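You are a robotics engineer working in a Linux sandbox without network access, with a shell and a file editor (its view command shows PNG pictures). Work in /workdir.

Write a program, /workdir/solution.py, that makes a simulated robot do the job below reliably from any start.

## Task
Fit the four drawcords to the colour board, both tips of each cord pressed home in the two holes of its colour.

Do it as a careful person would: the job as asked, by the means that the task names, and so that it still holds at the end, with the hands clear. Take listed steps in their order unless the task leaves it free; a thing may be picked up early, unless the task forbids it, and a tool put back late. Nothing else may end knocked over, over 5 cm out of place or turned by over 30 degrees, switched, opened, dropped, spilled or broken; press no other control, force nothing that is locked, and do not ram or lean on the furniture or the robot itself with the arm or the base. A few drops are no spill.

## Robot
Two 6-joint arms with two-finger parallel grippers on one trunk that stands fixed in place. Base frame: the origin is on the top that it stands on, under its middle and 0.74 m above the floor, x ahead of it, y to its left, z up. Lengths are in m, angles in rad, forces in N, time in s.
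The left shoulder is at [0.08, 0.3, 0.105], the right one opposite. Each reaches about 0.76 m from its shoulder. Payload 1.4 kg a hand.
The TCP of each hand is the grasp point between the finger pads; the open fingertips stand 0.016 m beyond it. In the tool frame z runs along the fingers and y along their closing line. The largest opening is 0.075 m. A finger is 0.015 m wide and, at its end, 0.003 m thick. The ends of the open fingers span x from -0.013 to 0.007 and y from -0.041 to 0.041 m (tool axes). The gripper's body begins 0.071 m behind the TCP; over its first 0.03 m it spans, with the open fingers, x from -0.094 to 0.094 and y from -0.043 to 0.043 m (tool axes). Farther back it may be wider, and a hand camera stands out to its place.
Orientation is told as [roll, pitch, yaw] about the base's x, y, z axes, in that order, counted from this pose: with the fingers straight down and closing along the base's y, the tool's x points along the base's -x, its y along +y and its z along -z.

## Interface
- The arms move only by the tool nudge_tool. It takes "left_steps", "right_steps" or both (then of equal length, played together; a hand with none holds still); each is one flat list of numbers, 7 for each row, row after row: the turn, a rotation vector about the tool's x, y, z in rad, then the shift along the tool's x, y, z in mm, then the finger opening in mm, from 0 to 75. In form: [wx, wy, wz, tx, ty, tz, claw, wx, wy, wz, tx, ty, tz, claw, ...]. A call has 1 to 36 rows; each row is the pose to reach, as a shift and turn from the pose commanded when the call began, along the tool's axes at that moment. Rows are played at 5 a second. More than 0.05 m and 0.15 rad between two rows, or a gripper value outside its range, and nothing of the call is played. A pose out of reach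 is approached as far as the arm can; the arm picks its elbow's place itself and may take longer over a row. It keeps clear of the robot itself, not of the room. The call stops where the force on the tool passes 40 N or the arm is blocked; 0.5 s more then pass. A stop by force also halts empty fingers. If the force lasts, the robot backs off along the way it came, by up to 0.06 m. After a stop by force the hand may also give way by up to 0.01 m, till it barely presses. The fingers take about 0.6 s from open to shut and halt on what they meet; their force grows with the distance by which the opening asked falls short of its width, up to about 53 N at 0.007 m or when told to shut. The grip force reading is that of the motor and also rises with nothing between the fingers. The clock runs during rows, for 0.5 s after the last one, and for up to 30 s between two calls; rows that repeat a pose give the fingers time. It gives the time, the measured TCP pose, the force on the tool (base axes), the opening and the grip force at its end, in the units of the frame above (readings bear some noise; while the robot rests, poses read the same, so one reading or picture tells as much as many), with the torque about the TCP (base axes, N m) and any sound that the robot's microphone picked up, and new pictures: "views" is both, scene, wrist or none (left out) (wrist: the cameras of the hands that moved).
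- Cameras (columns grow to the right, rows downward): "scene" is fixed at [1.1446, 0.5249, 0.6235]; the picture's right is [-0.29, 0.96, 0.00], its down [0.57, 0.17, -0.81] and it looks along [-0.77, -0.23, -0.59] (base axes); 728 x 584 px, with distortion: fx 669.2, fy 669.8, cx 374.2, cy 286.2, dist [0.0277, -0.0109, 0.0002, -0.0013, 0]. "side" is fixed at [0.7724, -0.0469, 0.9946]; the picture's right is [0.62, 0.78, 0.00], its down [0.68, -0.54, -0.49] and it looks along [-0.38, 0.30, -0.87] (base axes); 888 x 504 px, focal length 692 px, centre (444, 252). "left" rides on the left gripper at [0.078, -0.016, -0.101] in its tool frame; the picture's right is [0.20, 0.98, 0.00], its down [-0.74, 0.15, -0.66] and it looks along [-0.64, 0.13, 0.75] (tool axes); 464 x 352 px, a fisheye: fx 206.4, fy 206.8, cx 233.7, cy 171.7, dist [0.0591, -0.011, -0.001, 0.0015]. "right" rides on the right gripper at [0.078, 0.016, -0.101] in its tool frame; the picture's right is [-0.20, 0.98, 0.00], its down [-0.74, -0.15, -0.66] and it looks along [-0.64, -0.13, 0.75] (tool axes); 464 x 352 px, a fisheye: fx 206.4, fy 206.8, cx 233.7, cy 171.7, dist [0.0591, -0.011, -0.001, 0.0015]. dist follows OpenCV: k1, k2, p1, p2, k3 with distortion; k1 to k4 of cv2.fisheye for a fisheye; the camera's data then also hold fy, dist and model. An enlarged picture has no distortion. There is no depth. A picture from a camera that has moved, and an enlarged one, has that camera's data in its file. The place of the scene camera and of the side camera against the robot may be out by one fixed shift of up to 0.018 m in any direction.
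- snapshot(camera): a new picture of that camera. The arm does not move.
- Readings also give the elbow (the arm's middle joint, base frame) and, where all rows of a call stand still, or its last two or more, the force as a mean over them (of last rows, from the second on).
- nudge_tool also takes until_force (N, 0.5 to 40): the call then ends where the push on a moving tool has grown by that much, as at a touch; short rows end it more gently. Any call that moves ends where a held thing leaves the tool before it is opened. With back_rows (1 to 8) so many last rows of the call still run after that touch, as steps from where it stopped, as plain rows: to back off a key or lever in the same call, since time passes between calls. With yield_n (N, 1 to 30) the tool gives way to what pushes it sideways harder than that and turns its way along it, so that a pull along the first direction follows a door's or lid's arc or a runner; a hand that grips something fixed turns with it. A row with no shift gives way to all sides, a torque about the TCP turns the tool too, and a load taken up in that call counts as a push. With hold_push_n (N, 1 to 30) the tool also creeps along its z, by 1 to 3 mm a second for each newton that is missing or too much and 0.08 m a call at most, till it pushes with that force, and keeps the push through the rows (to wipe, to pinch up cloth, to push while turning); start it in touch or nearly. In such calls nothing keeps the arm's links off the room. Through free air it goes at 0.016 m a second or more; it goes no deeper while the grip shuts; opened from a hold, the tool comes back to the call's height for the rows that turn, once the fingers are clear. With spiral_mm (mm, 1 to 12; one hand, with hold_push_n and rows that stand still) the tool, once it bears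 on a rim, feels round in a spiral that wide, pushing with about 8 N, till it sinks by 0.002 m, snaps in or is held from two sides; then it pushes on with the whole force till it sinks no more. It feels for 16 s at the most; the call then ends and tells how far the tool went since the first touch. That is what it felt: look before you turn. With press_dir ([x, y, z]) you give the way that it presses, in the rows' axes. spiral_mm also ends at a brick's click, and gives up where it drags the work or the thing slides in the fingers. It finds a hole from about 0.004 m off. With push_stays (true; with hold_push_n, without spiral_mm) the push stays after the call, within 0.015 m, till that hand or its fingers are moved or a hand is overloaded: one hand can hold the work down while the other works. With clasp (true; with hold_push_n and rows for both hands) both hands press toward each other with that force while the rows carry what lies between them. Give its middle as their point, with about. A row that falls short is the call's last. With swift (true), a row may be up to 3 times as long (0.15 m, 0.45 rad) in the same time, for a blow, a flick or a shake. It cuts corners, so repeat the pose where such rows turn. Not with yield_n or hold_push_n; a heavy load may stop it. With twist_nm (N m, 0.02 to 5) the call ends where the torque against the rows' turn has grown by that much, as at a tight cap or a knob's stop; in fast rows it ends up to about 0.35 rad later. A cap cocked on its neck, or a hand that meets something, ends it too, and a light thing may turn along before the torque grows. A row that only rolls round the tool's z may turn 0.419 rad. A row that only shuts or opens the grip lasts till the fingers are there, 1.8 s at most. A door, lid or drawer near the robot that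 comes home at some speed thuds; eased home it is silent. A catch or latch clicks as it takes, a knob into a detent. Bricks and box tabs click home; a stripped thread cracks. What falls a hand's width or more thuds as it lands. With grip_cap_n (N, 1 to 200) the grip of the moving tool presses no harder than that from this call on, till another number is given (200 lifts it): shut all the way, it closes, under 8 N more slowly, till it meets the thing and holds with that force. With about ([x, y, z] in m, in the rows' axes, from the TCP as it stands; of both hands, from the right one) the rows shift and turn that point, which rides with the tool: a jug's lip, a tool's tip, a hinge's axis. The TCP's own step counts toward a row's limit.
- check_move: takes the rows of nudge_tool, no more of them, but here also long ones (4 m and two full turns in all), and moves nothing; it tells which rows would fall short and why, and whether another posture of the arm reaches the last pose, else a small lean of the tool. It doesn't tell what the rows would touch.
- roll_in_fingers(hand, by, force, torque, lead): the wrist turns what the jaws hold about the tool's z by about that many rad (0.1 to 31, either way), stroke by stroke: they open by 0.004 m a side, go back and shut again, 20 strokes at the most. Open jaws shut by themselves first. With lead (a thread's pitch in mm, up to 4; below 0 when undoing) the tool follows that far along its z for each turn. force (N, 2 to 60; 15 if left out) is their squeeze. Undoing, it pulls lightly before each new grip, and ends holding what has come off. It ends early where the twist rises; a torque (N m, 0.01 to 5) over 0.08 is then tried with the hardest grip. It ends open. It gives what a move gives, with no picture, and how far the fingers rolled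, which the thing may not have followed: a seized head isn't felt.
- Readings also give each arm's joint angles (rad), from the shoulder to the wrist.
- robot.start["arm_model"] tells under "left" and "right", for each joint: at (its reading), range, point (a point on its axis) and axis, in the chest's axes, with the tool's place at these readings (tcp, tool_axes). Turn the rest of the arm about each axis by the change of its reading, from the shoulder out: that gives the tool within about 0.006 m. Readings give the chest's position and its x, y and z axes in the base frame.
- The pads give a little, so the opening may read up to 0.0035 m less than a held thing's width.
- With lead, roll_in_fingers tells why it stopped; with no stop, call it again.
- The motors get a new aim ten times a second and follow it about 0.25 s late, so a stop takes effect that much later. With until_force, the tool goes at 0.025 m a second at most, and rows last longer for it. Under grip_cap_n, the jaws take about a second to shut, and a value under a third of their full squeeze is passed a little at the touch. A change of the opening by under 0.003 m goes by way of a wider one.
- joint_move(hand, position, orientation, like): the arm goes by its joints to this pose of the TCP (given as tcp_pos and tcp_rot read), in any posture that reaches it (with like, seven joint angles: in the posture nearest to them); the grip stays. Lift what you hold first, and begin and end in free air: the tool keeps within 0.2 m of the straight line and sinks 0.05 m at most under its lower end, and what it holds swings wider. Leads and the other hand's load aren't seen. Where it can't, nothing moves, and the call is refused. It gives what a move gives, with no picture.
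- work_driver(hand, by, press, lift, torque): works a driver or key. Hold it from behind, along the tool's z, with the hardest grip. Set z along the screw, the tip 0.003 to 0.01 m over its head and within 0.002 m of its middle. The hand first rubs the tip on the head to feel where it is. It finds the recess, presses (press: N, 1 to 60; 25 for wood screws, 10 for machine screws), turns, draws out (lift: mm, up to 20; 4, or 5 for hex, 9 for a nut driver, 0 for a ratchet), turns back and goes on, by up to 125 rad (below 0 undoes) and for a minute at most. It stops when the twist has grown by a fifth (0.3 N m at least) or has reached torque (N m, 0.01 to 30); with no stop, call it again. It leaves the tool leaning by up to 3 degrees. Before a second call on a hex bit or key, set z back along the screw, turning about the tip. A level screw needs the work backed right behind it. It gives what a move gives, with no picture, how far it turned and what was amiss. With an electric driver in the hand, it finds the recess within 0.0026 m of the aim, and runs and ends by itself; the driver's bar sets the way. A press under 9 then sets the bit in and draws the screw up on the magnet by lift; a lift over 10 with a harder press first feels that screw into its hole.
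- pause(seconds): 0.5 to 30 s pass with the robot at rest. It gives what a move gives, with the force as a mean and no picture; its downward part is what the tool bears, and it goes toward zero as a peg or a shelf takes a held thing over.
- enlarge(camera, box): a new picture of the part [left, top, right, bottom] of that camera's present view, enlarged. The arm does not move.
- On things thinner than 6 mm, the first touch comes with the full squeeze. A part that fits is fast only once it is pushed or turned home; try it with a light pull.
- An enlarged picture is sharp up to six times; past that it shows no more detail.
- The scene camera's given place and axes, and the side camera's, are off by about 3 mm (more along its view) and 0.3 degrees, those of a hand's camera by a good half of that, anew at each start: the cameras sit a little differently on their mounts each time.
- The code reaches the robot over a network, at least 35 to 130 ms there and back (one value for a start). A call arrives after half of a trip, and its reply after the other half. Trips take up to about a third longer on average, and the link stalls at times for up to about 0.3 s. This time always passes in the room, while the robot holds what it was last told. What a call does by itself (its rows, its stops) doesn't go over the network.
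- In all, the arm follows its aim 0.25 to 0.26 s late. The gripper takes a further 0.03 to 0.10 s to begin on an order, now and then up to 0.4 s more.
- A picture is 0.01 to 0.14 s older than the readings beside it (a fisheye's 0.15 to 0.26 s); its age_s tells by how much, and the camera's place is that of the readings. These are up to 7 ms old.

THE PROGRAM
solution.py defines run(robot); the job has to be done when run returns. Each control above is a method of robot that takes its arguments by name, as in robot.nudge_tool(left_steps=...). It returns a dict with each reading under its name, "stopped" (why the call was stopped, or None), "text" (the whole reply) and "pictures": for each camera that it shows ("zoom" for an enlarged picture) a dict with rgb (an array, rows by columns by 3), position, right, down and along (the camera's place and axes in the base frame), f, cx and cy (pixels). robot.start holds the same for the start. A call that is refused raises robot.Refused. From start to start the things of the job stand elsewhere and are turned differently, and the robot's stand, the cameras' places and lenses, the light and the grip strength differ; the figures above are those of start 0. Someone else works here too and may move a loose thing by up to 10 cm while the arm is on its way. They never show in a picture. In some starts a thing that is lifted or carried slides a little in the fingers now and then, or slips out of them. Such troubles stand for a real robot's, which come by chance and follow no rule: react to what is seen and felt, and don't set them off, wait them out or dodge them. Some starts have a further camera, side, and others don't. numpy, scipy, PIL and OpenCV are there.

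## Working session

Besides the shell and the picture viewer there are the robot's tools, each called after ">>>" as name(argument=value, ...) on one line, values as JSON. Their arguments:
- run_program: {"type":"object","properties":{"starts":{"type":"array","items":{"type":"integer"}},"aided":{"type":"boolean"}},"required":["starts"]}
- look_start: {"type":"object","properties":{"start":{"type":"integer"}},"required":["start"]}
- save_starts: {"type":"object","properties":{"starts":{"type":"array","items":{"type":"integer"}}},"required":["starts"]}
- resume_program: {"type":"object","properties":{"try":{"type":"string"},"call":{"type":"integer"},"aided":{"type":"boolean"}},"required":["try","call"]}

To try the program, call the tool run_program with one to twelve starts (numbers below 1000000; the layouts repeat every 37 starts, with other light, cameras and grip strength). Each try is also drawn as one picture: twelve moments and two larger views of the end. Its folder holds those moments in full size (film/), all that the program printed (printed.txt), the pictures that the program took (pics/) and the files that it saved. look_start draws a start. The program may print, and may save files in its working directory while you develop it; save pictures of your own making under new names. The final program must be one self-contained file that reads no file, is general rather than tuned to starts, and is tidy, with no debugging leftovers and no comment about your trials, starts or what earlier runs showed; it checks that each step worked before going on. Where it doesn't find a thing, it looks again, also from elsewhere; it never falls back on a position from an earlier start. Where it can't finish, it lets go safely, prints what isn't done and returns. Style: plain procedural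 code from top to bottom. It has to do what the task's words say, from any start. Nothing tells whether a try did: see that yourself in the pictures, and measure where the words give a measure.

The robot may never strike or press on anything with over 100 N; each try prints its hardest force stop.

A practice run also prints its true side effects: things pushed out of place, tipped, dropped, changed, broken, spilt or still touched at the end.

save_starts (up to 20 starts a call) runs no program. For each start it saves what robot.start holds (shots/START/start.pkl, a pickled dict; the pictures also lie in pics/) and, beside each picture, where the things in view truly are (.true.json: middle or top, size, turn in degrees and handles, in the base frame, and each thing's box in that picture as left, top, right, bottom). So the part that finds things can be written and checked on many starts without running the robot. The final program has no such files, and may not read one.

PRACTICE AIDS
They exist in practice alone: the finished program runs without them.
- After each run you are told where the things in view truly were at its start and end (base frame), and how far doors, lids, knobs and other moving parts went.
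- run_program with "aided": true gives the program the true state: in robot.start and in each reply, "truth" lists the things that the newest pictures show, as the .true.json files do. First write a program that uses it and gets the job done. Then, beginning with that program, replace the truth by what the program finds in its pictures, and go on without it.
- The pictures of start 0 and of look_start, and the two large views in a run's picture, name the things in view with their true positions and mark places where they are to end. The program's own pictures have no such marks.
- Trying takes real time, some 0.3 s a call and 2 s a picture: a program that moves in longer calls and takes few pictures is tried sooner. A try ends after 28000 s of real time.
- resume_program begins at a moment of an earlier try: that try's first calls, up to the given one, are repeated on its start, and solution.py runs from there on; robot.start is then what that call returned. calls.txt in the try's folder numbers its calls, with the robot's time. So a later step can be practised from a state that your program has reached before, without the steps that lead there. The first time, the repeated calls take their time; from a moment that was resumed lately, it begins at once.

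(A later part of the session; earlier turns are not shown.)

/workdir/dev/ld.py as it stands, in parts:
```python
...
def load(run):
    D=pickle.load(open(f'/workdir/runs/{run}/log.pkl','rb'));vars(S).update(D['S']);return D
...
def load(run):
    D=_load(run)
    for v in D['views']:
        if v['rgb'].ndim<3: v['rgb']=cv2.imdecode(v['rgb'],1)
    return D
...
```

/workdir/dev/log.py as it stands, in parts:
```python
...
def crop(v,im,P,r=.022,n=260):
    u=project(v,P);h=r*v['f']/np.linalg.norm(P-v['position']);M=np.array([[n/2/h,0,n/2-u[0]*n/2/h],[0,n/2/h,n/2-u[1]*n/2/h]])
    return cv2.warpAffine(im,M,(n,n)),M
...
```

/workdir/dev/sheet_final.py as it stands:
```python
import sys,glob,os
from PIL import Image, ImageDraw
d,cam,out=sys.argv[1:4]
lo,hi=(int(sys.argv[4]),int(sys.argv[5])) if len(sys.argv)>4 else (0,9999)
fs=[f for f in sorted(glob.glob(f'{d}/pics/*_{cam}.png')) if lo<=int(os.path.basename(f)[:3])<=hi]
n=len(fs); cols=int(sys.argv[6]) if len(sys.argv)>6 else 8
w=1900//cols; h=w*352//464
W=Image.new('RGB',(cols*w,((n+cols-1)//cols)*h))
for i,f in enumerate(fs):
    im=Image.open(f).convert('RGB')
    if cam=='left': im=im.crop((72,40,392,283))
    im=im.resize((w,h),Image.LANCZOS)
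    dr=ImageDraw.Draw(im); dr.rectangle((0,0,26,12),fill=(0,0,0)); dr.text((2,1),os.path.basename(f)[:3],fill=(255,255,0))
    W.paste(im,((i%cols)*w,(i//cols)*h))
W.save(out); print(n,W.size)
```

View /workdir/viz/s1003.png

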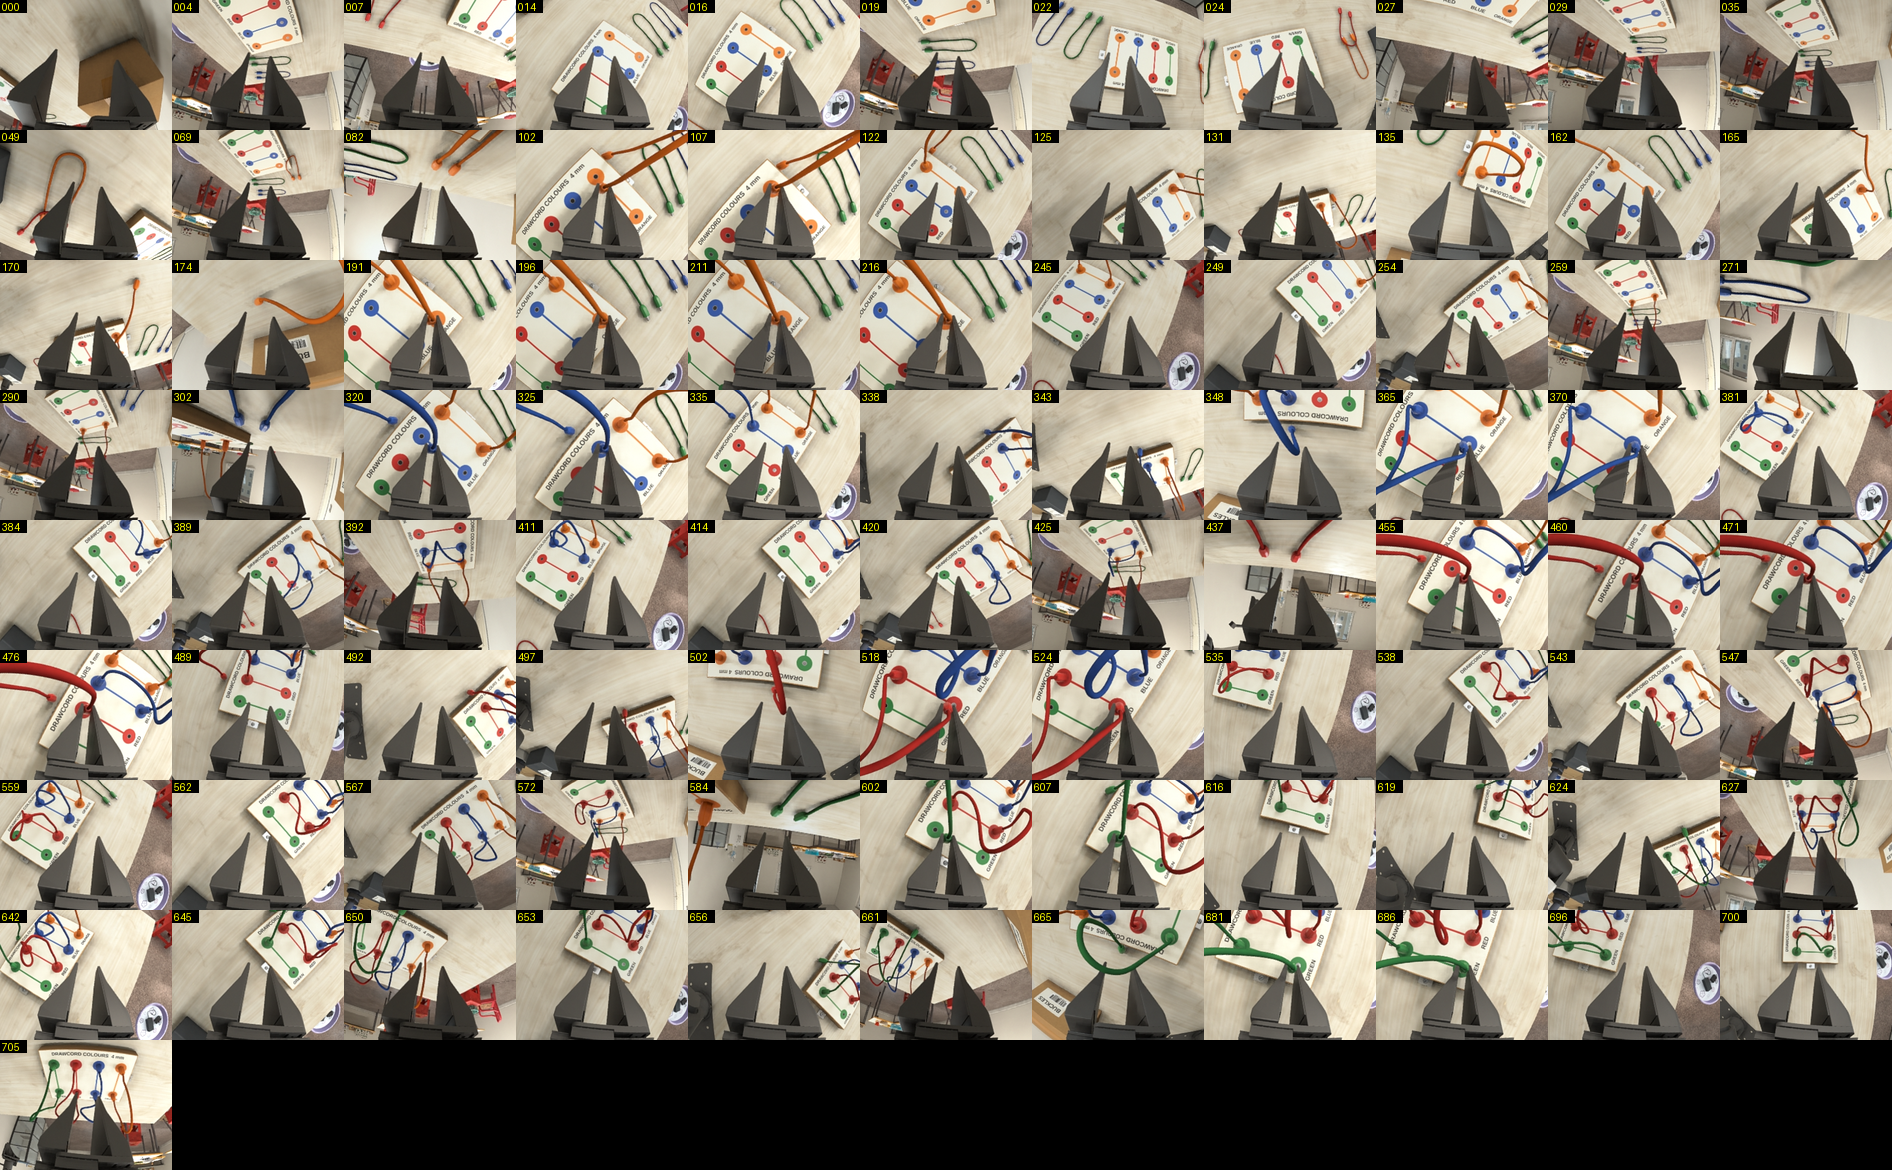

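View /workdir/viz/s1009.png

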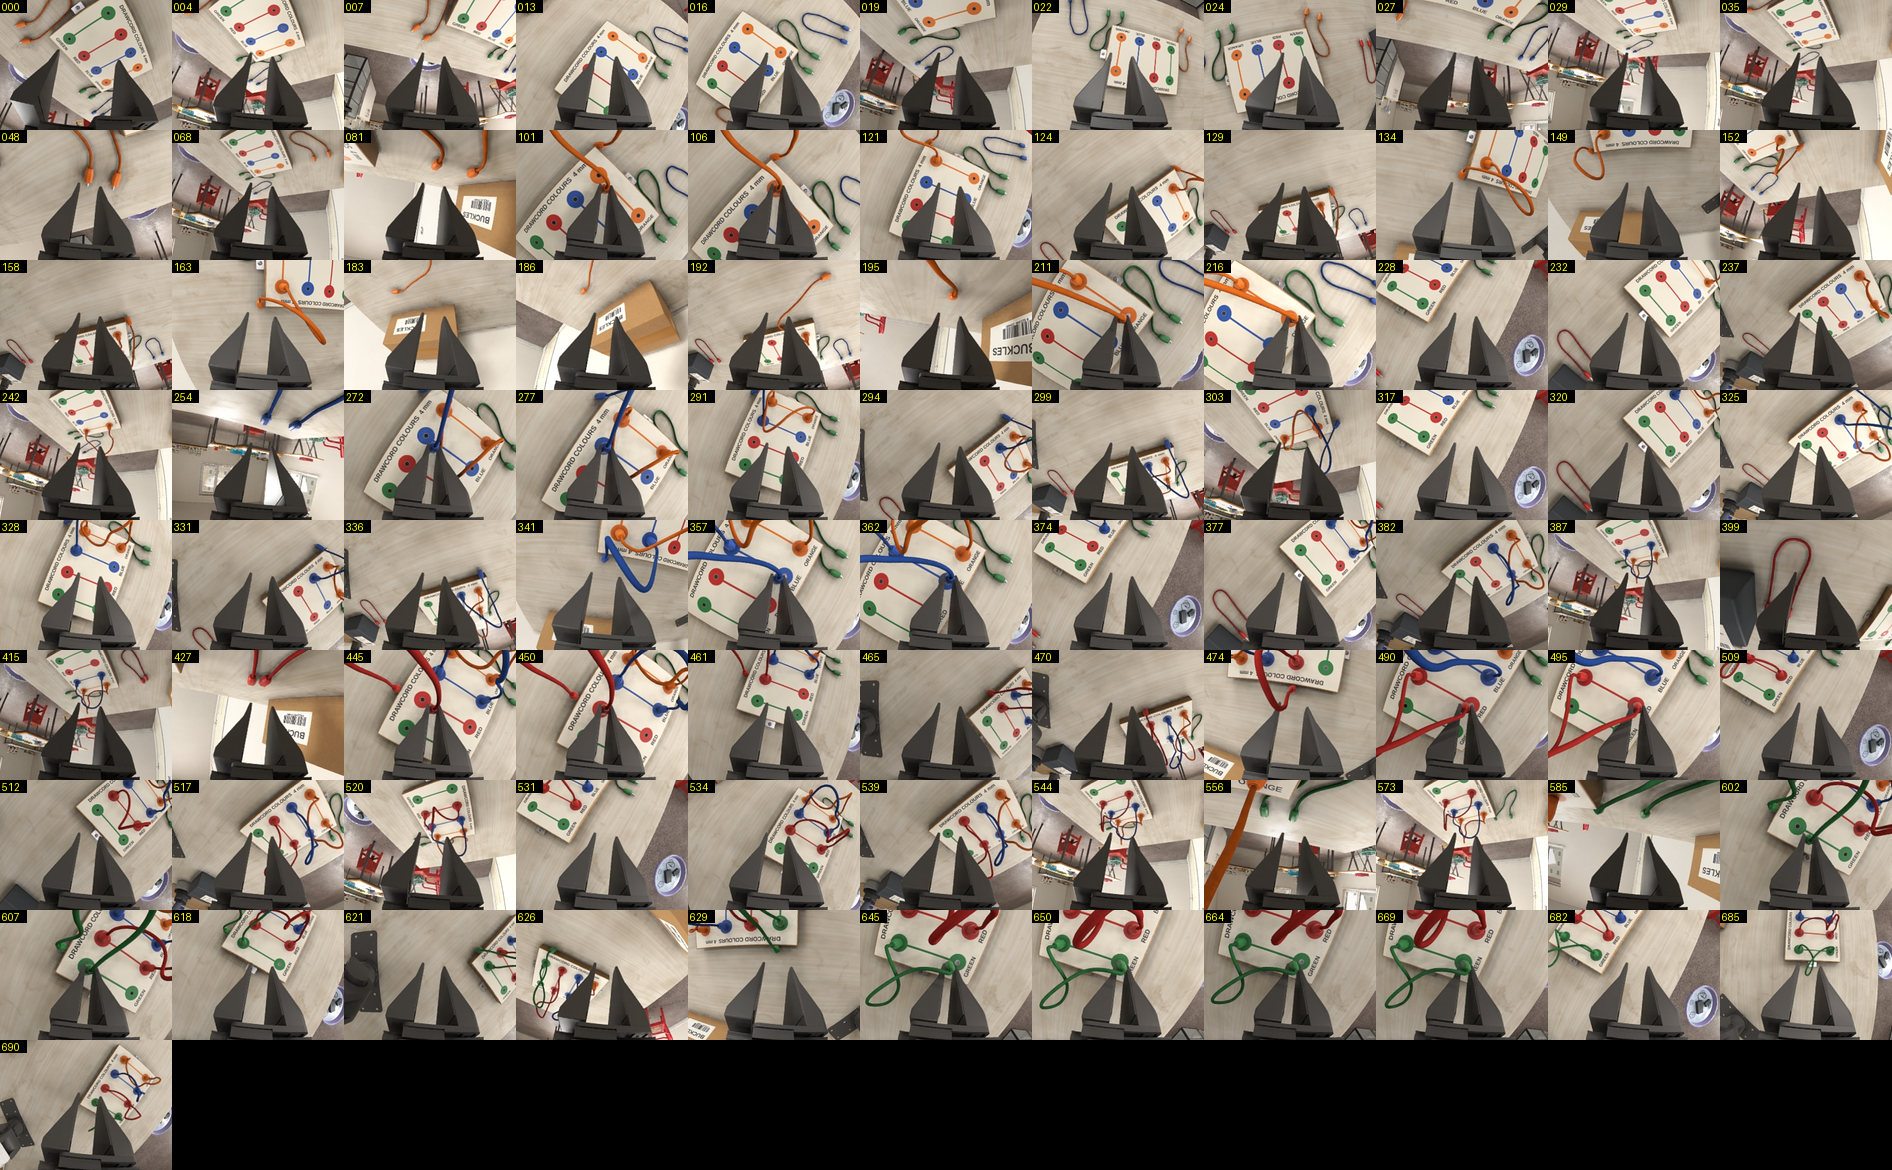

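>>> run_program(starts=[1010,1011,1012,1013,1014,1015,1016,1017,1018,1019,1020,1021])

```text
start 1010: the program ran to its end; ended at 1233 s after 774 calls; force stops 0; side effects: none; picture: runs/040_start1010/film.png
truly, at the start (base frame, m): green drawcord middle [0.542, 0.471, 0.003]; green cord tip middle [0.611, 0.424, 0.006], turned 69.0 degrees; green cord tip middle [0.626, 0.463, 0.006], turned 69.0 degrees; red drawcord middle [0.286, 0.108, 0.003]; red cord tip middle [0.325, 0.032, 0.006], turned 42.0 degrees; red cord tip middle [0.363, 0.072, 0.006], turned 50.0 degrees; blue drawcord middle [0.546, 0.585, 0.003]; blue cord tip middle [0.594, 0.516, 0.006], turned 49.0 degrees; blue cord tip middle [0.621, 0.547, 0.006], turned 49.0 degrees; orange drawcord middle [0.373, 0.165, 0.003]; orange cord tip middle [0.447, 0.125, 0.006], turned 76.0 degrees; orange cord tip middle [0.456, 0.162, 0.006], turned 73.0 degrees; stock carton middle [0.272, 0.675, 0.06], turned 41.0 degrees; mailer right front ear middle [0.107, -0.21, 0.002], turned to -0.0 degrees (shut 90.0, open 0.0); mailer right inner wall middle [0.098, -0.1, 0.002], turned to 0.0 degrees (shut 90.0, open 0.0); mailer right wall top middle [0.076, -0.122, 0.002], turned to 0.0 degrees (shut 90.0, open 0.0)
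truly, at the end (base frame, m): green drawcord middle [0.395, 0.315, 0.076]; green cord tip middle [0.416, 0.256, 0.029], turned -123.0 degrees; green cord tip middle [0.352, 0.32, 0.029], turned 88.0 degrees; red drawcord middle [0.426, 0.332, 0.098]; red cord tip middle [0.451, 0.292, 0.029], turned -52.0 degrees; red cord tip middle [0.388, 0.355, 0.029], turned -25.0 degrees; blue drawcord middle [0.442, 0.362, 0.104]; blue cord tip middle [0.423, 0.391, 0.029], turned -14.0 degrees; blue cord tip middle [0.486, 0.327, 0.029], turned 115.0 degrees; orange drawcord middle [0.479, 0.396, 0.105]; orange cord tip middle [0.458, 0.426, 0.029], turned -10.0 degrees; orange cord tip middle [0.522, 0.362, 0.029], turned 132.0 degrees; mailer right front ear middle [0.107, -0.21, 0.002], turned to -0.0 degrees (shut 90.0, open 0.0); label middle [0.168, 0.023, 0.075], turned 45.0 degrees; label feeder middle [0.141, 0.05, 0.038], turned 45.0 degrees; mailer right inner wall middle [0.098, -0.1, 0.002], turned to 0.0 degrees (shut 90.0, open 0.0)
truly, parts that move: mailer right front ear turns from 90 (shut) to 0 (open) degrees: -0 at the start, -0 to -0 on the way, -0 at the end; mailer right inner wall turns from 90 (shut) to 0 (open) degrees: 0 at the start, 0 to 0 on the way, 0 at the end; mailer right wall top turns from 90 (shut) to 0 (open) degrees: 0 at the start, 0 to 0 on the way, 0 at the end; mailer front wall turns from 90 (shut) to 0 (open) degrees: 0 at the start, 0 to 0 on the way, 0 at the end
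Done: all four cords are fitted.

start 1011: the program ran to its end; ended at 858 s after 626 calls; force stops 0; side effects: none; picture: runs/040_start1011/film.png
truly, at the start (base frame, m): green drawcord middle [0.591, 0.413, 0.003]; green cord tip middle [0.651, 0.355, 0.006], turned 60.0 degrees; green cord tip middle [0.672, 0.391, 0.006], turned 60.0 degrees; red drawcord middle [0.219, 0.209, 0.003]; red cord tip middle [0.259, 0.135, 0.006], turned 43.0 degrees; red cord tip middle [0.29, 0.164, 0.006], turned 43.0 degrees; blue drawcord middle [0.573, 0.536, 0.003]; blue cord tip middle [0.621, 0.468, 0.006], turned 50.0 degrees; blue cord tip middle [0.648, 0.5, 0.006], turned 50.0 degrees; orange drawcord middle [0.427, 0.172, 0.003]; orange cord tip middle [0.471, 0.102, 0.006], turned 44.0 degrees; orange cord tip middle [0.501, 0.131, 0.006], turned 44.0 degrees; stock carton middle [0.272, 0.675, 0.06], turned 41.0 degrees; mailer right front ear middle [0.107, -0.21, 0.002], turned to -0.0 degrees (shut 90.0, open 0.0); mailer right inner wall middle [0.098, -0.1, 0.002], turned to 0.0 degrees (shut 90.0, open 0.0); mailer right wall top middle [0.076, -0.122, 0.002], turned to 0.0 degrees (shut 90.0, open 0.0)
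truly, at the end (base frame, m): green drawcord middle [0.386, 0.289, 0.099]; green cord tip middle [0.416, 0.256, 0.029], turned -65.0 degrees; green cord tip middle [0.352, 0.32, 0.029], turned -25.0 degrees; red drawcord middle [0.412, 0.305, 0.097]; red cord tip middle [0.387, 0.355, 0.029], turned 155.0 degrees; red cord tip middle [0.451, 0.291, 0.029], turned -86.0 degrees; blue drawcord middle [0.442, 0.363, 0.104]; blue cord tip middle [0.423, 0.391, 0.029], turned -15.0 degrees; blue cord tip middle [0.486, 0.327, 0.029], turned 111.0 degrees; orange drawcord middle [0.478, 0.392, 0.107]; orange cord tip middle [0.458, 0.426, 0.029], turned -10.0 degrees; orange cord tip middle [0.522, 0.361, 0.029], turned -15.0 degrees; mailer right front ear middle [0.107, -0.21, 0.002], turned to -0.0 degrees (shut 90.0, open 0.0); label middle [0.168, 0.023, 0.075], turned 45.0 degrees; mailer right inner wall middle [0.098, -0.1, 0.002], turned to 0.0 degrees (shut 90.0, open 0.0); label feeder middle [0.141, 0.05, 0.038], turned 45.0 degrees
truly, parts that move: mailer right front ear turns from 90 (shut) to 0 (open) degrees: -0 at the start, -0 to -0 on the way, -0 at the end; mailer right inner wall turns from 90 (shut) to 0 (open) degrees: 0 at the start, 0 to 0 on the way, 0 at the end; mailer right wall top turns from 90 (shut) to 0 (open) degrees: 0 at the start, 0 to 0 on the way, 0 at the end; mailer front wall turns from 90 (shut) to 0 (open) degrees: 0 at the start, 0 to 0 on the way, 0 at the end
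Done: all four cords are fitted.

start 1012: the program ran to its end; ended at 823 s after 590 calls; force stops 0; side effects: none; picture: runs/040_start1012/film.png
truly, at the start (base frame, m): green drawcord middle [0.629, 0.414, 0.003]; green cord tip middle [0.663, 0.338, 0.006], turned 38.0 degrees; green cord tip middle [0.696, 0.364, 0.006], turned 38.0 degrees; red drawcord middle [0.37, 0.155, 0.004]; red cord tip middle [0.424, 0.096, 0.006], turned 51.0 degrees; red cord tip middle [0.451, 0.129, 0.006], turned 51.0 degrees; blue drawcord middle [0.641, 0.497, 0.003]; blue cord tip middle [0.685, 0.426, 0.006], turned 46.0 degrees; blue cord tip middle [0.714, 0.456, 0.006], turned 46.0 degrees; orange drawcord middle [0.287, 0.139, 0.003]; orange cord tip middle [0.359, 0.095, 0.006], turned 73.0 degrees; orange cord tip middle [0.371, 0.135, 0.006], turned 73.0 degrees; stock carton middle [0.272, 0.675, 0.06], turned 41.0 degrees; mailer right front ear middle [0.107, -0.21, 0.002], turned to -0.0 degrees (shut 90.0, open 0.0); mailer right inner wall middle [0.098, -0.1, 0.002], turned to 0.0 degrees (shut 90.0, open 0.0); mailer right wall top middle [0.076, -0.122, 0.002], turned to 0.0 degrees (shut 90.0, open 0.0)
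truly, at the end (base frame, m): green drawcord middle [0.368, 0.29, 0.102]; green cord tip middle [0.352, 0.32, 0.029], turned -24.0 degrees; green cord tip middle [0.416, 0.256, 0.029], turned 96.0 degrees; red drawcord middle [0.417, 0.31, 0.093]; red cord tip middle [0.451, 0.292, 0.029], turned 126.0 degrees; red cord tip middle [0.387, 0.355, 0.029], turned -25.0 degrees; blue drawcord middle [0.456, 0.351, 0.092]; blue cord tip middle [0.487, 0.327, 0.029], turned 113.0 degrees; blue cord tip middle [0.423, 0.391, 0.029], turned -15.0 degrees; orange drawcord middle [0.494, 0.414, 0.105]; orange cord tip middle [0.458, 0.426, 0.029], turned -10.0 degrees; orange cord tip middle [0.522, 0.363, 0.029], turned -18.0 degrees; mailer right front ear middle [0.107, -0.21, 0.002], turned to -0.0 degrees (shut 90.0, open 0.0); label middle [0.168, 0.023, 0.075], turned 45.0 degrees; label feeder middle [0.141, 0.05, 0.038], turned 45.0 degrees; mailer right inner wall middle [0.098, -0.1, 0.002], turned to 0.0 degrees (shut 90.0, open 0.0)
truly, parts that move: mailer right front ear turns from 90 (shut) to 0 (open) degrees: -0 at the start, -0 to -0 on the way, -0 at the end; mailer right inner wall turns from 90 (shut) to 0 (open) degrees: 0 at the start, 0 to 0 on the way, 0 at the end; mailer right wall top turns from 90 (shut) to 0 (open) degrees: 0 at the start, 0 to 0 on the way, 0 at the end; mailer front wall turns from 90 (shut) to 0 (open) degrees: 0 at the start, 0 to 0 on the way, 0 at the end
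Done: all four cords are fitted.

start 1013: the program ran to its end; ended at 868 s after 606 calls; force stops 0; side effects: none; picture: runs/040_start1013/film.png
truly, at the start (base frame, m): green drawcord middle [0.592, 0.347, 0.003]; green cord tip middle [0.633, 0.271, 0.006], turned 71.0 degrees; green cord tip middle [0.647, 0.31, 0.006], turned 71.0 degrees; red drawcord middle [0.291, 0.126, 0.003]; red cord tip middle [0.341, 0.059, 0.006], turned 51.0 degrees; red cord tip middle [0.368, 0.092, 0.006], turned 51.0 degrees; blue drawcord middle [0.65, 0.545, 0.003]; blue cord tip middle [0.686, 0.47, 0.006], turned 40.0 degrees; blue cord tip middle [0.719, 0.497, 0.006], turned 40.0 degrees; orange drawcord middle [0.416, 0.145, 0.003]; orange cord tip middle [0.487, 0.101, 0.006], turned 73.0 degrees; orange cord tip middle [0.499, 0.141, 0.006], turned 73.0 degrees; stock carton middle [0.272, 0.675, 0.06], turned 41.0 degrees; mailer right front ear middle [0.107, -0.21, 0.002], turned to -0.0 degrees (shut 90.0, open 0.0); mailer right inner wall middle [0.098, -0.1, 0.002], turned to 0.0 degrees (shut 90.0, open 0.0); mailer right wall top middle [0.076, -0.122, 0.002], turned to 0.0 degrees (shut 90.0, open 0.0)
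truly, at the end (base frame, m): green drawcord middle [0.364, 0.268, 0.086]; green cord tip middle [0.352, 0.32, 0.029], turned -20.0 degrees; green cord tip middle [0.416, 0.256, 0.029], turned 134.0 degrees; red drawcord middle [0.404, 0.326, 0.102]; red cord tip middle [0.387, 0.355, 0.029], turned -25.0 degrees; red cord tip middle [0.451, 0.292, 0.029], turned 103.0 degrees; blue drawcord middle [0.437, 0.358, 0.102]; blue cord tip middle [0.486, 0.327, 0.029], turned -58.0 degrees; blue cord tip middle [0.423, 0.391, 0.029], turned 166.0 degrees; orange drawcord middle [0.485, 0.397, 0.108]; orange cord tip middle [0.458, 0.426, 0.029], turned -10.0 degrees; orange cord tip middle [0.522, 0.362, 0.029], turned -13.0 degrees; mailer right front ear middle [0.107, -0.21, 0.002], turned to -0.0 degrees (shut 90.0, open 0.0); label middle [0.168, 0.023, 0.075], turned 45.0 degrees; label feeder middle [0.141, 0.05, 0.038], turned 45.0 degrees; mailer right inner wall middle [0.098, -0.1, 0.002], turned to 0.0 degrees (shut 90.0, open 0.0)
truly, parts that move: mailer right front ear turns from 90 (shut) to 0 (open) degrees: -0 at the start, -0 to -0 on the way, -0 at the end; mailer right inner wall turns from 90 (shut) to 0 (open) degrees: 0 at the start, 0 to 0 on the way, 0 at the end; mailer right wall top turns from 90 (shut) to 0 (open) degrees: 0 at the start, 0 to 0 on the way, 0 at the end; mailer front wall turns from 90 (shut) to 0 (open) degrees: 0 at the start, 0 to 0 on the way, 0 at the end
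Done: all four cords are fitted.

start 1014: the program ran to its end; ended at 875 s after 605 calls; force stops 0; side effects: none; picture: runs/040_start1014/film.png
truly, at the start (base frame, m): green drawcord middle [0.588, 0.446, 0.003]; green cord tip middle [0.593, 0.362, 0.006], turned 18.0 degrees; green cord tip middle [0.633, 0.375, 0.006], turned 18.0 degrees; red drawcord middle [0.351, 0.127, 0.003]; red cord tip middle [0.39, 0.053, 0.006], turned 42.0 degrees; red cord tip middle [0.421, 0.082, 0.006], turned 42.0 degrees; blue drawcord middle [0.606, 0.584, 0.003]; blue cord tip middle [0.624, 0.503, 0.006], turned 27.0 degrees; blue cord tip middle [0.662, 0.522, 0.006], turned 27.0 degrees; orange drawcord middle [0.471, 0.225, 0.004]; orange cord tip middle [0.5, 0.201, 0.006], turned 12.0 degrees; orange cord tip middle [0.541, 0.21, 0.006], turned 12.0 degrees; stock carton middle [0.272, 0.675, 0.06], turned 41.0 degrees; mailer right front ear middle [0.107, -0.21, 0.002], turned to -0.0 degrees (shut 90.0, open 0.0); mailer right inner wall middle [0.098, -0.1, 0.002], turned to 0.0 degrees (shut 90.0, open 0.0); mailer right wall top middle [0.076, -0.122, 0.002], turned to 0.0 degrees (shut 90.0, open 0.0)
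truly, at the end (base frame, m): green drawcord middle [0.367, 0.29, 0.1]; green cord tip middle [0.352, 0.32, 0.029], turned -20.0 degrees; green cord tip middle [0.416, 0.257, 0.029], turned 94.0 degrees; red drawcord middle [0.421, 0.315, 0.095]; red cord tip middle [0.451, 0.292, 0.029], turned 141.0 degrees; red cord tip middle [0.388, 0.355, 0.029], turned -25.0 degrees; blue drawcord middle [0.455, 0.347, 0.092]; blue cord tip middle [0.487, 0.327, 0.029], turned 104.0 degrees; blue cord tip middle [0.423, 0.39, 0.029], turned -20.0 degrees; orange drawcord middle [0.512, 0.426, 0.064]; orange cord tip middle [0.458, 0.426, 0.03], turned 3.0 degrees; orange cord tip middle [0.522, 0.362, 0.029], turned -156.0 degrees; mailer right front ear middle [0.107, -0.21, 0.002], turned to -0.0 degrees (shut 90.0, open 0.0); label middle [0.168, 0.023, 0.075], turned 45.0 degrees; label feeder middle [0.141, 0.05, 0.038], turned 45.0 degrees; mailer right inner wall middle [0.098, -0.1, 0.002], turned to 0.0 degrees (shut 90.0, open 0.0)
truly, parts that move: mailer right front ear turns from 90 (shut) to 0 (open) degrees: -0 at the start, -0 to -0 on the way, -0 at the end; mailer right inner wall turns from 90 (shut) to 0 (open) degrees: 0 at the start, 0 to 0 on the way, 0 at the end; mailer right wall top turns from 90 (shut) to 0 (open) degrees: 0 at the start, 0 to 0 on the way, 0 at the end; mailer front wall turns from 90 (shut) to 0 (open) degrees: 0 at the start, 0 to 0 on the way, 0 at the end
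Done: all four cords are fitted.

start 1015: the program ran to its end; ended at 918 s after 600 calls; force stops 0; side effects: none; picture: runs/040_start1015/film.png
truly, at the start (base frame, m): green drawcord middle [0.591, 0.43, 0.003]; green cord tip middle [0.608, 0.348, 0.006], turned 26.0 degrees; green cord tip middle [0.646, 0.368, 0.006], turned 26.0 degrees; red drawcord middle [0.203, 0.14, 0.003]; red cord tip middle [0.261, 0.08, 0.006], turned 59.0 degrees; red cord tip middle [0.283, 0.116, 0.006], turned 59.0 degrees; blue drawcord middle [0.685, 0.405, 0.003]; blue cord tip middle [0.763, 0.376, 0.006], turned 84.0 degrees; blue cord tip middle [0.768, 0.418, 0.006], turned 84.0 degrees; orange drawcord middle [0.322, 0.166, 0.003]; orange cord tip middle [0.349, 0.086, 0.006], turned 33.0 degrees; orange cord tip middle [0.384, 0.109, 0.006], turned 33.0 degrees; mailer right front ear middle [0.107, -0.21, 0.002], turned to -0.0 degrees (shut 90.0, open 0.0); label middle [0.168, 0.023, 0.075], turned 45.0 degrees; label feeder middle [0.141, 0.05, 0.038], turned 45.0 degrees; mailer right inner wall middle [0.098, -0.1, 0.002], turned to 0.0 degrees (shut 90.0, open 0.0)
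truly, at the end (base frame, m): green drawcord middle [0.371, 0.292, 0.103]; green cord tip middle [0.352, 0.319, 0.029], turned -24.0 degrees; green cord tip middle [0.416, 0.256, 0.029], turned 99.0 degrees; red drawcord middle [0.421, 0.316, 0.096]; red cord tip middle [0.451, 0.292, 0.029], turned 113.0 degrees; red cord tip middle [0.387, 0.355, 0.029], turned -25.0 degrees; blue drawcord middle [0.453, 0.345, 0.09]; blue cord tip middle [0.487, 0.327, 0.029], turned 128.0 degrees; blue cord tip middle [0.423, 0.391, 0.029], turned -16.0 degrees; orange drawcord middle [0.488, 0.381, 0.089]; orange cord tip middle [0.522, 0.363, 0.029], turned 165.0 degrees; orange cord tip middle [0.458, 0.426, 0.029], turned -10.0 degrees; mailer right front ear middle [0.107, -0.21, 0.002], turned to -0.0 degrees (shut 90.0, open 0.0); label middle [0.168, 0.023, 0.075], turned 45.0 degrees; mailer right inner wall middle [0.098, -0.1, 0.002], turned to 0.0 degrees (shut 90.0, open 0.0); label feeder middle [0.141, 0.05, 0.038], turned 45.0 degrees
truly, parts that move: mailer right front ear turns from 90 (shut) to 0 (open) degrees: -0 at the start, -0 to -0 on the way, -0 at the end; mailer right inner wall turns from 90 (shut) to 0 (open) degrees: 0 at the start, 0 to 0 on the way, 0 at the end; mailer right wall top turns from 90 (shut) to 0 (open) degrees: 0 at the start, 0 to 0 on the way, 0 at the end; mailer front wall turns from 90 (shut) to 0 (open) degrees: 0 at the start, 0 to 0 on the way, 0 at the end
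Done: all four cords are fitted.

start 1016: the program ran to its end; ended at 991 s after 700 calls; force stops 0; side effects: none; picture: runs/040_start1016/film.png
truly, at the start (base frame, m): green drawcord middle [0.479, 0.532, 0.003]; green cord tip middle [0.522, 0.46, 0.006], turned 45.0 degrees; green cord tip middle [0.552, 0.49, 0.006], turned 45.0 degrees; red drawcord middle [0.284, 0.114, 0.003]; red cord tip middle [0.336, 0.048, 0.006], turned 53.0 degrees; red cord tip middle [0.361, 0.081, 0.006], turned 53.0 degrees; blue drawcord middle [0.723, 0.497, 0.003]; blue cord tip middle [0.74, 0.415, 0.006], turned 26.0 degrees; blue cord tip middle [0.777, 0.433, 0.006], turned 26.0 degrees; orange drawcord middle [0.245, 0.177, 0.004]; orange cord tip middle [0.296, 0.11, 0.006], turned 52.0 degrees; orange cord tip middle [0.321, 0.143, 0.006], turned 52.0 degrees; mailer right front ear middle [0.107, -0.21, 0.002], turned to -0.0 degrees (shut 90.0, open 0.0); label middle [0.168, 0.023, 0.075], turned 45.0 degrees; label feeder middle [0.141, 0.05, 0.038], turned 45.0 degrees; mailer right inner wall middle [0.098, -0.1, 0.002], turned to 0.0 degrees (shut 90.0, open 0.0)
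truly, at the end (base frame, m): green drawcord middle [0.37, 0.269, 0.093]; green cord tip middle [0.416, 0.256, 0.029], turned 169.0 degrees; green cord tip middle [0.352, 0.32, 0.029], turned -20.0 degrees; red drawcord middle [0.42, 0.316, 0.076]; red cord tip middle [0.451, 0.292, 0.03], turned -44.0 degrees; red cord tip middle [0.388, 0.355, 0.029], turned -131.0 degrees; blue drawcord middle [0.45, 0.357, 0.1]; blue cord tip middle [0.423, 0.391, 0.029], turned 165.0 degrees; blue cord tip middle [0.486, 0.326, 0.029], turned 131.0 degrees; orange drawcord middle [0.479, 0.4, 0.105]; orange cord tip middle [0.458, 0.426, 0.029], turned -10.0 degrees; orange cord tip middle [0.522, 0.363, 0.03], turned 125.0 degrees; mailer right front ear middle [0.107, -0.21, 0.002], turned to -0.0 degrees (shut 90.0, open 0.0); label middle [0.168, 0.023, 0.075], turned 45.0 degrees; label feeder middle [0.141, 0.05, 0.038], turned 45.0 degrees; mailer right inner wall middle [0.098, -0.1, 0.002], turned to 0.0 degrees (shut 90.0, open 0.0)
truly, parts that move: mailer right front ear turns from 90 (shut) to 0 (open) degrees: -0 at the start, -0 to -0 on the way, -0 at the end; mailer right inner wall turns from 90 (shut) to 0 (open) degrees: 0 at the start, 0 to 0 on the way, 0 at the end; mailer right wall top turns from 90 (shut) to 0 (open) degrees: 0 at the start, 0 to 0 on the way, 0 at the end; mailer front wall turns from 90 (shut) to 0 (open) degrees: 0 at the start, 0 to 0 on the way, 0 at the end
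Done: all four cords are fitted.

start 1017: the program ran to its end; ended at 947 s after 630 calls; force stops 0; side effects: none; picture: runs/040_start1017/film.png
truly, at the start (base frame, m): green drawcord middle [0.599, 0.32, 0.003]; green cord tip middle [0.636, 0.242, 0.006], turned 61.0 degrees; green cord tip middle [0.657, 0.279, 0.006], turned 61.0 degrees; red drawcord middle [0.284, 0.128, 0.003]; red cord tip middle [0.304, 0.046, 0.006], turned 29.0 degrees; red cord tip middle [0.341, 0.066, 0.006], turned 29.0 degrees; blue drawcord middle [0.613, 0.463, 0.003]; blue cord tip middle [0.677, 0.409, 0.006], turned 64.0 degrees; blue cord tip middle [0.695, 0.447, 0.006], turned 64.0 degrees; orange drawcord middle [0.316, 0.221, 0.003]; orange cord tip middle [0.362, 0.15, 0.006], turned 48.0 degrees; orange cord tip middle [0.39, 0.182, 0.006], turned 48.0 degrees; mailer right front ear middle [0.107, -0.21, 0.002], turned to -0.0 degrees (shut 90.0, open 0.0); label middle [0.168, 0.023, 0.075], turned 45.0 degrees; label feeder middle [0.141, 0.05, 0.038], turned 45.0 degrees; mailer right inner wall middle [0.098, -0.1, 0.002], turned to 0.0 degrees (shut 90.0, open 0.0)
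truly, at the end (base frame, m): green drawcord middle [0.362, 0.272, 0.085]; green cord tip middle [0.352, 0.32, 0.029], turned -20.0 degrees; green cord tip middle [0.416, 0.256, 0.029], turned 104.0 degrees; red drawcord middle [0.435, 0.334, 0.094]; red cord tip middle [0.451, 0.291, 0.029], turned 150.0 degrees; red cord tip middle [0.388, 0.355, 0.029], turned -24.0 degrees; blue drawcord middle [0.447, 0.366, 0.105]; blue cord tip middle [0.423, 0.391, 0.029], turned -20.0 degrees; blue cord tip middle [0.486, 0.327, 0.029], turned 126.0 degrees; orange drawcord middle [0.485, 0.378, 0.088]; orange cord tip middle [0.522, 0.362, 0.029], turned 116.0 degrees; orange cord tip middle [0.458, 0.426, 0.029], turned -10.0 degrees; mailer right front ear middle [0.107, -0.21, 0.002], turned to -0.0 degrees (shut 90.0, open 0.0); label middle [0.168, 0.023, 0.075], turned 45.0 degrees; label feeder middle [0.141, 0.05, 0.038], turned 45.0 degrees; mailer right inner wall middle [0.098, -0.1, 0.002], turned to 0.0 degrees (shut 90.0, open 0.0)
truly, parts that move: mailer right front ear turns from 90 (shut) to 0 (open) degrees: -0 at the start, -0 to -0 on the way, -0 at the end; mailer right inner wall turns from 90 (shut) to 0 (open) degrees: 0 at the start, 0 to 0 on the way, 0 at the end; mailer right wall top turns from 90 (shut) to 0 (open) degrees: 0 at the start, 0 to 0 on the way, 0 at the end; mailer front wall turns from 90 (shut) to 0 (open) degrees: 0 at the start, 0 to 0 on the way, 0 at the end
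Done: all four cords are fitted.

start 1018: the program ran to its end; ended at 836 s after 536 calls; force stops 0; side effects: none; picture: runs/040_start1018/film.png
truly, at the start (base frame, m): green drawcord middle [0.599, 0.448, 0.003]; green cord tip middle [0.621, 0.368, 0.006], turned 29.0 degrees; green cord tip middle [0.658, 0.388, 0.006], turned 29.0 degrees; red drawcord middle [0.206, 0.11, 0.003]; red cord tip middle [0.269, 0.052, 0.006], turned 71.0 degrees; red cord tip middle [0.283, 0.092, 0.006], turned 71.0 degrees; blue drawcord middle [0.646, 0.54, 0.003]; blue cord tip middle [0.65, 0.457, 0.006], turned 17.0 degrees; blue cord tip middle [0.691, 0.469, 0.006], turned 17.0 degrees; orange drawcord middle [0.385, 0.198, 0.003]; orange cord tip middle [0.454, 0.151, 0.006], turned 71.0 degrees; orange cord tip middle [0.468, 0.191, 0.006], turned 71.0 degrees; stock carton middle [0.27, 0.675, 0.06], turned 41.0 degrees; mailer right front ear middle [0.107, -0.21, 0.002], turned to -0.0 degrees (shut 90.0, open 0.0); mailer right inner wall middle [0.098, -0.1, 0.002], turned to 0.0 degrees (shut 90.0, open 0.0); mailer right wall top middle [0.076, -0.122, 0.002], turned to 0.0 degrees (shut 90.0, open 0.0)
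truly, at the end (base frame, m): green drawcord middle [0.379, 0.296, 0.106]; green cord tip middle [0.352, 0.32, 0.029], turned -20.0 degrees; green cord tip middle [0.416, 0.256, 0.029], turned 129.0 degrees; red drawcord middle [0.407, 0.318, 0.083]; red cord tip middle [0.388, 0.355, 0.029], turned -21.0 degrees; red cord tip middle [0.451, 0.292, 0.029], turned 109.0 degrees; blue drawcord middle [0.442, 0.362, 0.104]; blue cord tip middle [0.423, 0.391, 0.029], turned -15.0 degrees; blue cord tip middle [0.486, 0.327, 0.029], turned 115.0 degrees; orange drawcord middle [0.493, 0.388, 0.106]; orange cord tip middle [0.458, 0.426, 0.029], turned -10.0 degrees; orange cord tip middle [0.522, 0.361, 0.03], turned -10.0 degrees; mailer right front ear middle [0.107, -0.21, 0.002], turned to -0.0 degrees (shut 90.0, open 0.0); label middle [0.168, 0.023, 0.075], turned 45.0 degrees; label feeder middle [0.141, 0.05, 0.038], turned 45.0 degrees; mailer right inner wall middle [0.098, -0.1, 0.002], turned to 0.0 degrees (shut 90.0, open 0.0)
truly, parts that move: mailer right front ear turns from 90 (shut) to 0 (open) degrees: -0 at the start, -0 to -0 on the way, -0 at the end; mailer right inner wall turns from 90 (shut) to 0 (open) degrees: 0 at the start, 0 to 0 on the way, 0 at the end; mailer right wall top turns from 90 (shut) to 0 (open) degrees: 0 at the start, 0 to 0 on the way, 0 at the end; mailer front wall turns from 90 (shut) to 0 (open) degrees: 0 at the start, 0 to 0 on the way, 0 at the end
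Done: all four cords are fitted.

start 1019: the program ran to its end; ended at 984 s after 692 calls; force stops 0; side effects: none; picture: runs/040_start1019/film.png
truly, at the start (base frame, m): green drawcord middle [0.555, 0.409, 0.003]; green cord tip middle [0.595, 0.331, 0.006], turned 69.0 degrees; green cord tip middle [0.61, 0.371, 0.006], turned 69.0 degrees; red drawcord middle [0.278, 0.145, 0.003]; red cord tip middle [0.297, 0.064, 0.006], turned 28.0 degrees; red cord tip middle [0.334, 0.083, 0.006], turned 28.0 degrees; blue drawcord middle [0.639, 0.557, 0.003]; blue cord tip middle [0.664, 0.477, 0.006], turned 31.0 degrees; blue cord tip middle [0.699, 0.499, 0.006], turned 31.0 degrees; orange drawcord middle [0.297, 0.245, 0.003]; orange cord tip middle [0.33, 0.167, 0.006], turned 38.0 degrees; orange cord tip middle [0.363, 0.193, 0.006], turned 38.0 degrees; mailer right front ear middle [0.107, -0.21, 0.002], turned to -0.0 degrees (shut 90.0, open 0.0); label middle [0.168, 0.023, 0.075], turned 45.0 degrees; label feeder middle [0.141, 0.05, 0.038], turned 45.0 degrees; mailer right inner wall middle [0.098, -0.1, 0.002], turned to 0.0 degrees (shut 90.0, open 0.0)
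truly, at the end (base frame, m): green drawcord middle [0.417, 0.301, 0.06]; green cord tip middle [0.416, 0.256, 0.029], turned 2.0 degrees; green cord tip middle [0.352, 0.32, 0.029], turned -25.0 degrees; red drawcord middle [0.409, 0.299, 0.073]; red cord tip middle [0.451, 0.292, 0.029], turned 88.0 degrees; red cord tip middle [0.388, 0.355, 0.029], turned -25.0 degrees; blue drawcord middle [0.45, 0.368, 0.095]; blue cord tip middle [0.423, 0.391, 0.029], turned -21.0 degrees; blue cord tip middle [0.487, 0.327, 0.03], turned 96.0 degrees; orange drawcord middle [0.485, 0.377, 0.088]; orange cord tip middle [0.522, 0.363, 0.029], turned 101.0 degrees; orange cord tip middle [0.458, 0.426, 0.029], turned -11.0 degrees; mailer right front ear middle [0.107, -0.21, 0.002], turned to -0.0 degrees (shut 90.0, open 0.0); label middle [0.168, 0.023, 0.075], turned 45.0 degrees; label feeder middle [0.141, 0.05, 0.038], turned 45.0 degrees; mailer right inner wall middle [0.098, -0.1, 0.002], turned to 0.0 degrees (shut 90.0, open 0.0)
truly, parts that move: mailer right front ear turns from 90 (shut) to 0 (open) degrees: -0 at the start, -0 to -0 on the way, -0 at the end; mailer right inner wall turns from 90 (shut) to 0 (open) degrees: 0 at the start, 0 to 0 on the way, 0 at the end; mailer right wall top turns from 90 (shut) to 0 (open) degrees: 0 at the start, 0 to 0 on the way, 0 at the end; mailer front wall turns from 90 (shut) to 0 (open) degrees: 0 at the start, 0 to 0 on the way, 0 at the end
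Done: all four cords are fitted.

start 1020: the simulator could not run this start; take another

start 1021: the program ran to its end; ended at 1394 s after 942 calls; force stops 0; side effects: none; picture: runs/040_start1021/film.png
truly, at the start (base frame, m): green drawcord middle [0.56, 0.466, 0.003]; green cord tip middle [0.603, 0.394, 0.006], turned 45.0 degrees; green cord tip middle [0.633, 0.423, 0.006], turned 45.0 degrees; red drawcord middle [0.241, 0.23, 0.003]; red cord tip middle [0.26, 0.148, 0.006], turned 28.0 degrees; red cord tip middle [0.297, 0.168, 0.006], turned 28.0 degrees; blue drawcord middle [0.644, 0.534, 0.003]; blue cord tip middle [0.683, 0.46, 0.006], turned 42.0 degrees; blue cord tip middle [0.714, 0.488, 0.006], turned 42.0 degrees; orange drawcord middle [0.363, 0.179, 0.003]; orange cord tip middle [0.438, 0.141, 0.006], turned 78.0 degrees; orange cord tip middle [0.447, 0.182, 0.006], turned 78.0 degrees; stock carton middle [0.272, 0.675, 0.06], turned 41.0 degrees; mailer right front ear middle [0.107, -0.21, 0.002], turned to -0.0 degrees (shut 90.0, open 0.0); mailer right inner wall middle [0.098, -0.1, 0.002], turned to 0.0 degrees (shut 90.0, open 0.0); mailer right wall top middle [0.076, -0.122, 0.002], turned to 0.0 degrees (shut 90.0, open 0.0)
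truly, at the end (base frame, m): green drawcord middle [0.371, 0.294, 0.103]; green cord tip middle [0.352, 0.32, 0.029], turned -20.0 degrees; green cord tip middle [0.416, 0.256, 0.029], turned 92.0 degrees; red drawcord middle [0.416, 0.31, 0.093]; red cord tip middle [0.451, 0.292, 0.029], turned 116.0 degrees; red cord tip middle [0.387, 0.355, 0.029], turned -26.0 degrees; blue drawcord middle [0.444, 0.36, 0.098]; blue cord tip middle [0.423, 0.39, 0.029], turned -84.0 degrees; blue cord tip middle [0.487, 0.327, 0.029], turned -57.0 degrees; orange drawcord middle [0.479, 0.399, 0.105]; orange cord tip middle [0.458, 0.426, 0.029], turned -10.0 degrees; orange cord tip middle [0.522, 0.363, 0.029], turned 129.0 degrees; mailer right front ear middle [0.107, -0.21, 0.002], turned to -0.0 degrees (shut 90.0, open 0.0); label middle [0.168, 0.023, 0.075], turned 45.0 degrees; mailer right inner wall middle [0.098, -0.1, 0.002], turned to 0.0 degrees (shut 90.0, open 0.0); label feeder middle [0.141, 0.05, 0.038], turned 45.0 degrees
truly, parts that move: mailer right front ear turns from 90 (shut) to 0 (open) degrees: -0 at the start, -0 to -0 on the way, -0 at the end; mailer right inner wall turns from 90 (shut) to 0 (open) degrees: 0 at the start, 0 to 0 on the way, 0 at the end; mailer right wall top turns from 90 (shut) to 0 (open) degrees: 0 at the start, 0 to 0 on the way, 0 at the end; mailer front wall turns from 90 (shut) to 0 (open) degrees: 0 at the start, 0 to 0 on the way, 0 at the end
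Done: all four cords are fitted.
```

```bash
cd /workdir; cmp solution.py dev/final_038.py && echo "solution unchanged"; python - <<'E'
import glob, json
from PIL import Image, ImageDraw
import numpy as np
ds = [d for d in sorted(glob.glob('runs/040_start*')) if glob.glob(d+'/film/*.png')]
W=Image.new('RGB',(6*316,2*316))
for i,d in enumerate(ds):
    im=Image.open(sorted(glob.glob(d+'/film/*.png'))[-1]).convert('RGB')
    js=sorted(glob.glob(d+'/pics/*scene.json'))[0]
    c=json.load(open(js))
    p=np.array([.437,.341,.05])-np.array(c['position'])
    z=p@np.array(c['along']); u=c['cx']+c['f']*(p@np.array(c['right']))/z; v=c['cy']+c['f']*(p@np.array(c['down']))/z
    w,h=Image.open(js.replace('.json','.png')).size
    s=min(640/w,400/h); ox=(640-w*s)/2; oy=(400-h*s)/2
    r=.135*c['f']/z*s
    cr=im.crop((int(ox+u*s-r),int(oy+v*s-r),int(ox+u*s+r),int(oy+v*s+r))).resize((316,316),Image.LANCZOS)
    ImageDraw.Draw(cr).text((4,4),d[-4:],fill=(0,0,0))
    W.paste(cr,((i%6)*316,(i//6)*316))
W.save('viz/end040.png')
E
python dev/sheet_final.py runs/040_start1021 left viz/s1021.png 0 9999 12; python dev/sheet_final.py runs/040_start1010 left viz/s1010.png 0 9999 12
```

```text
solution unchanged
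128 (1896, 1309)
110 (1896, 1190)
```

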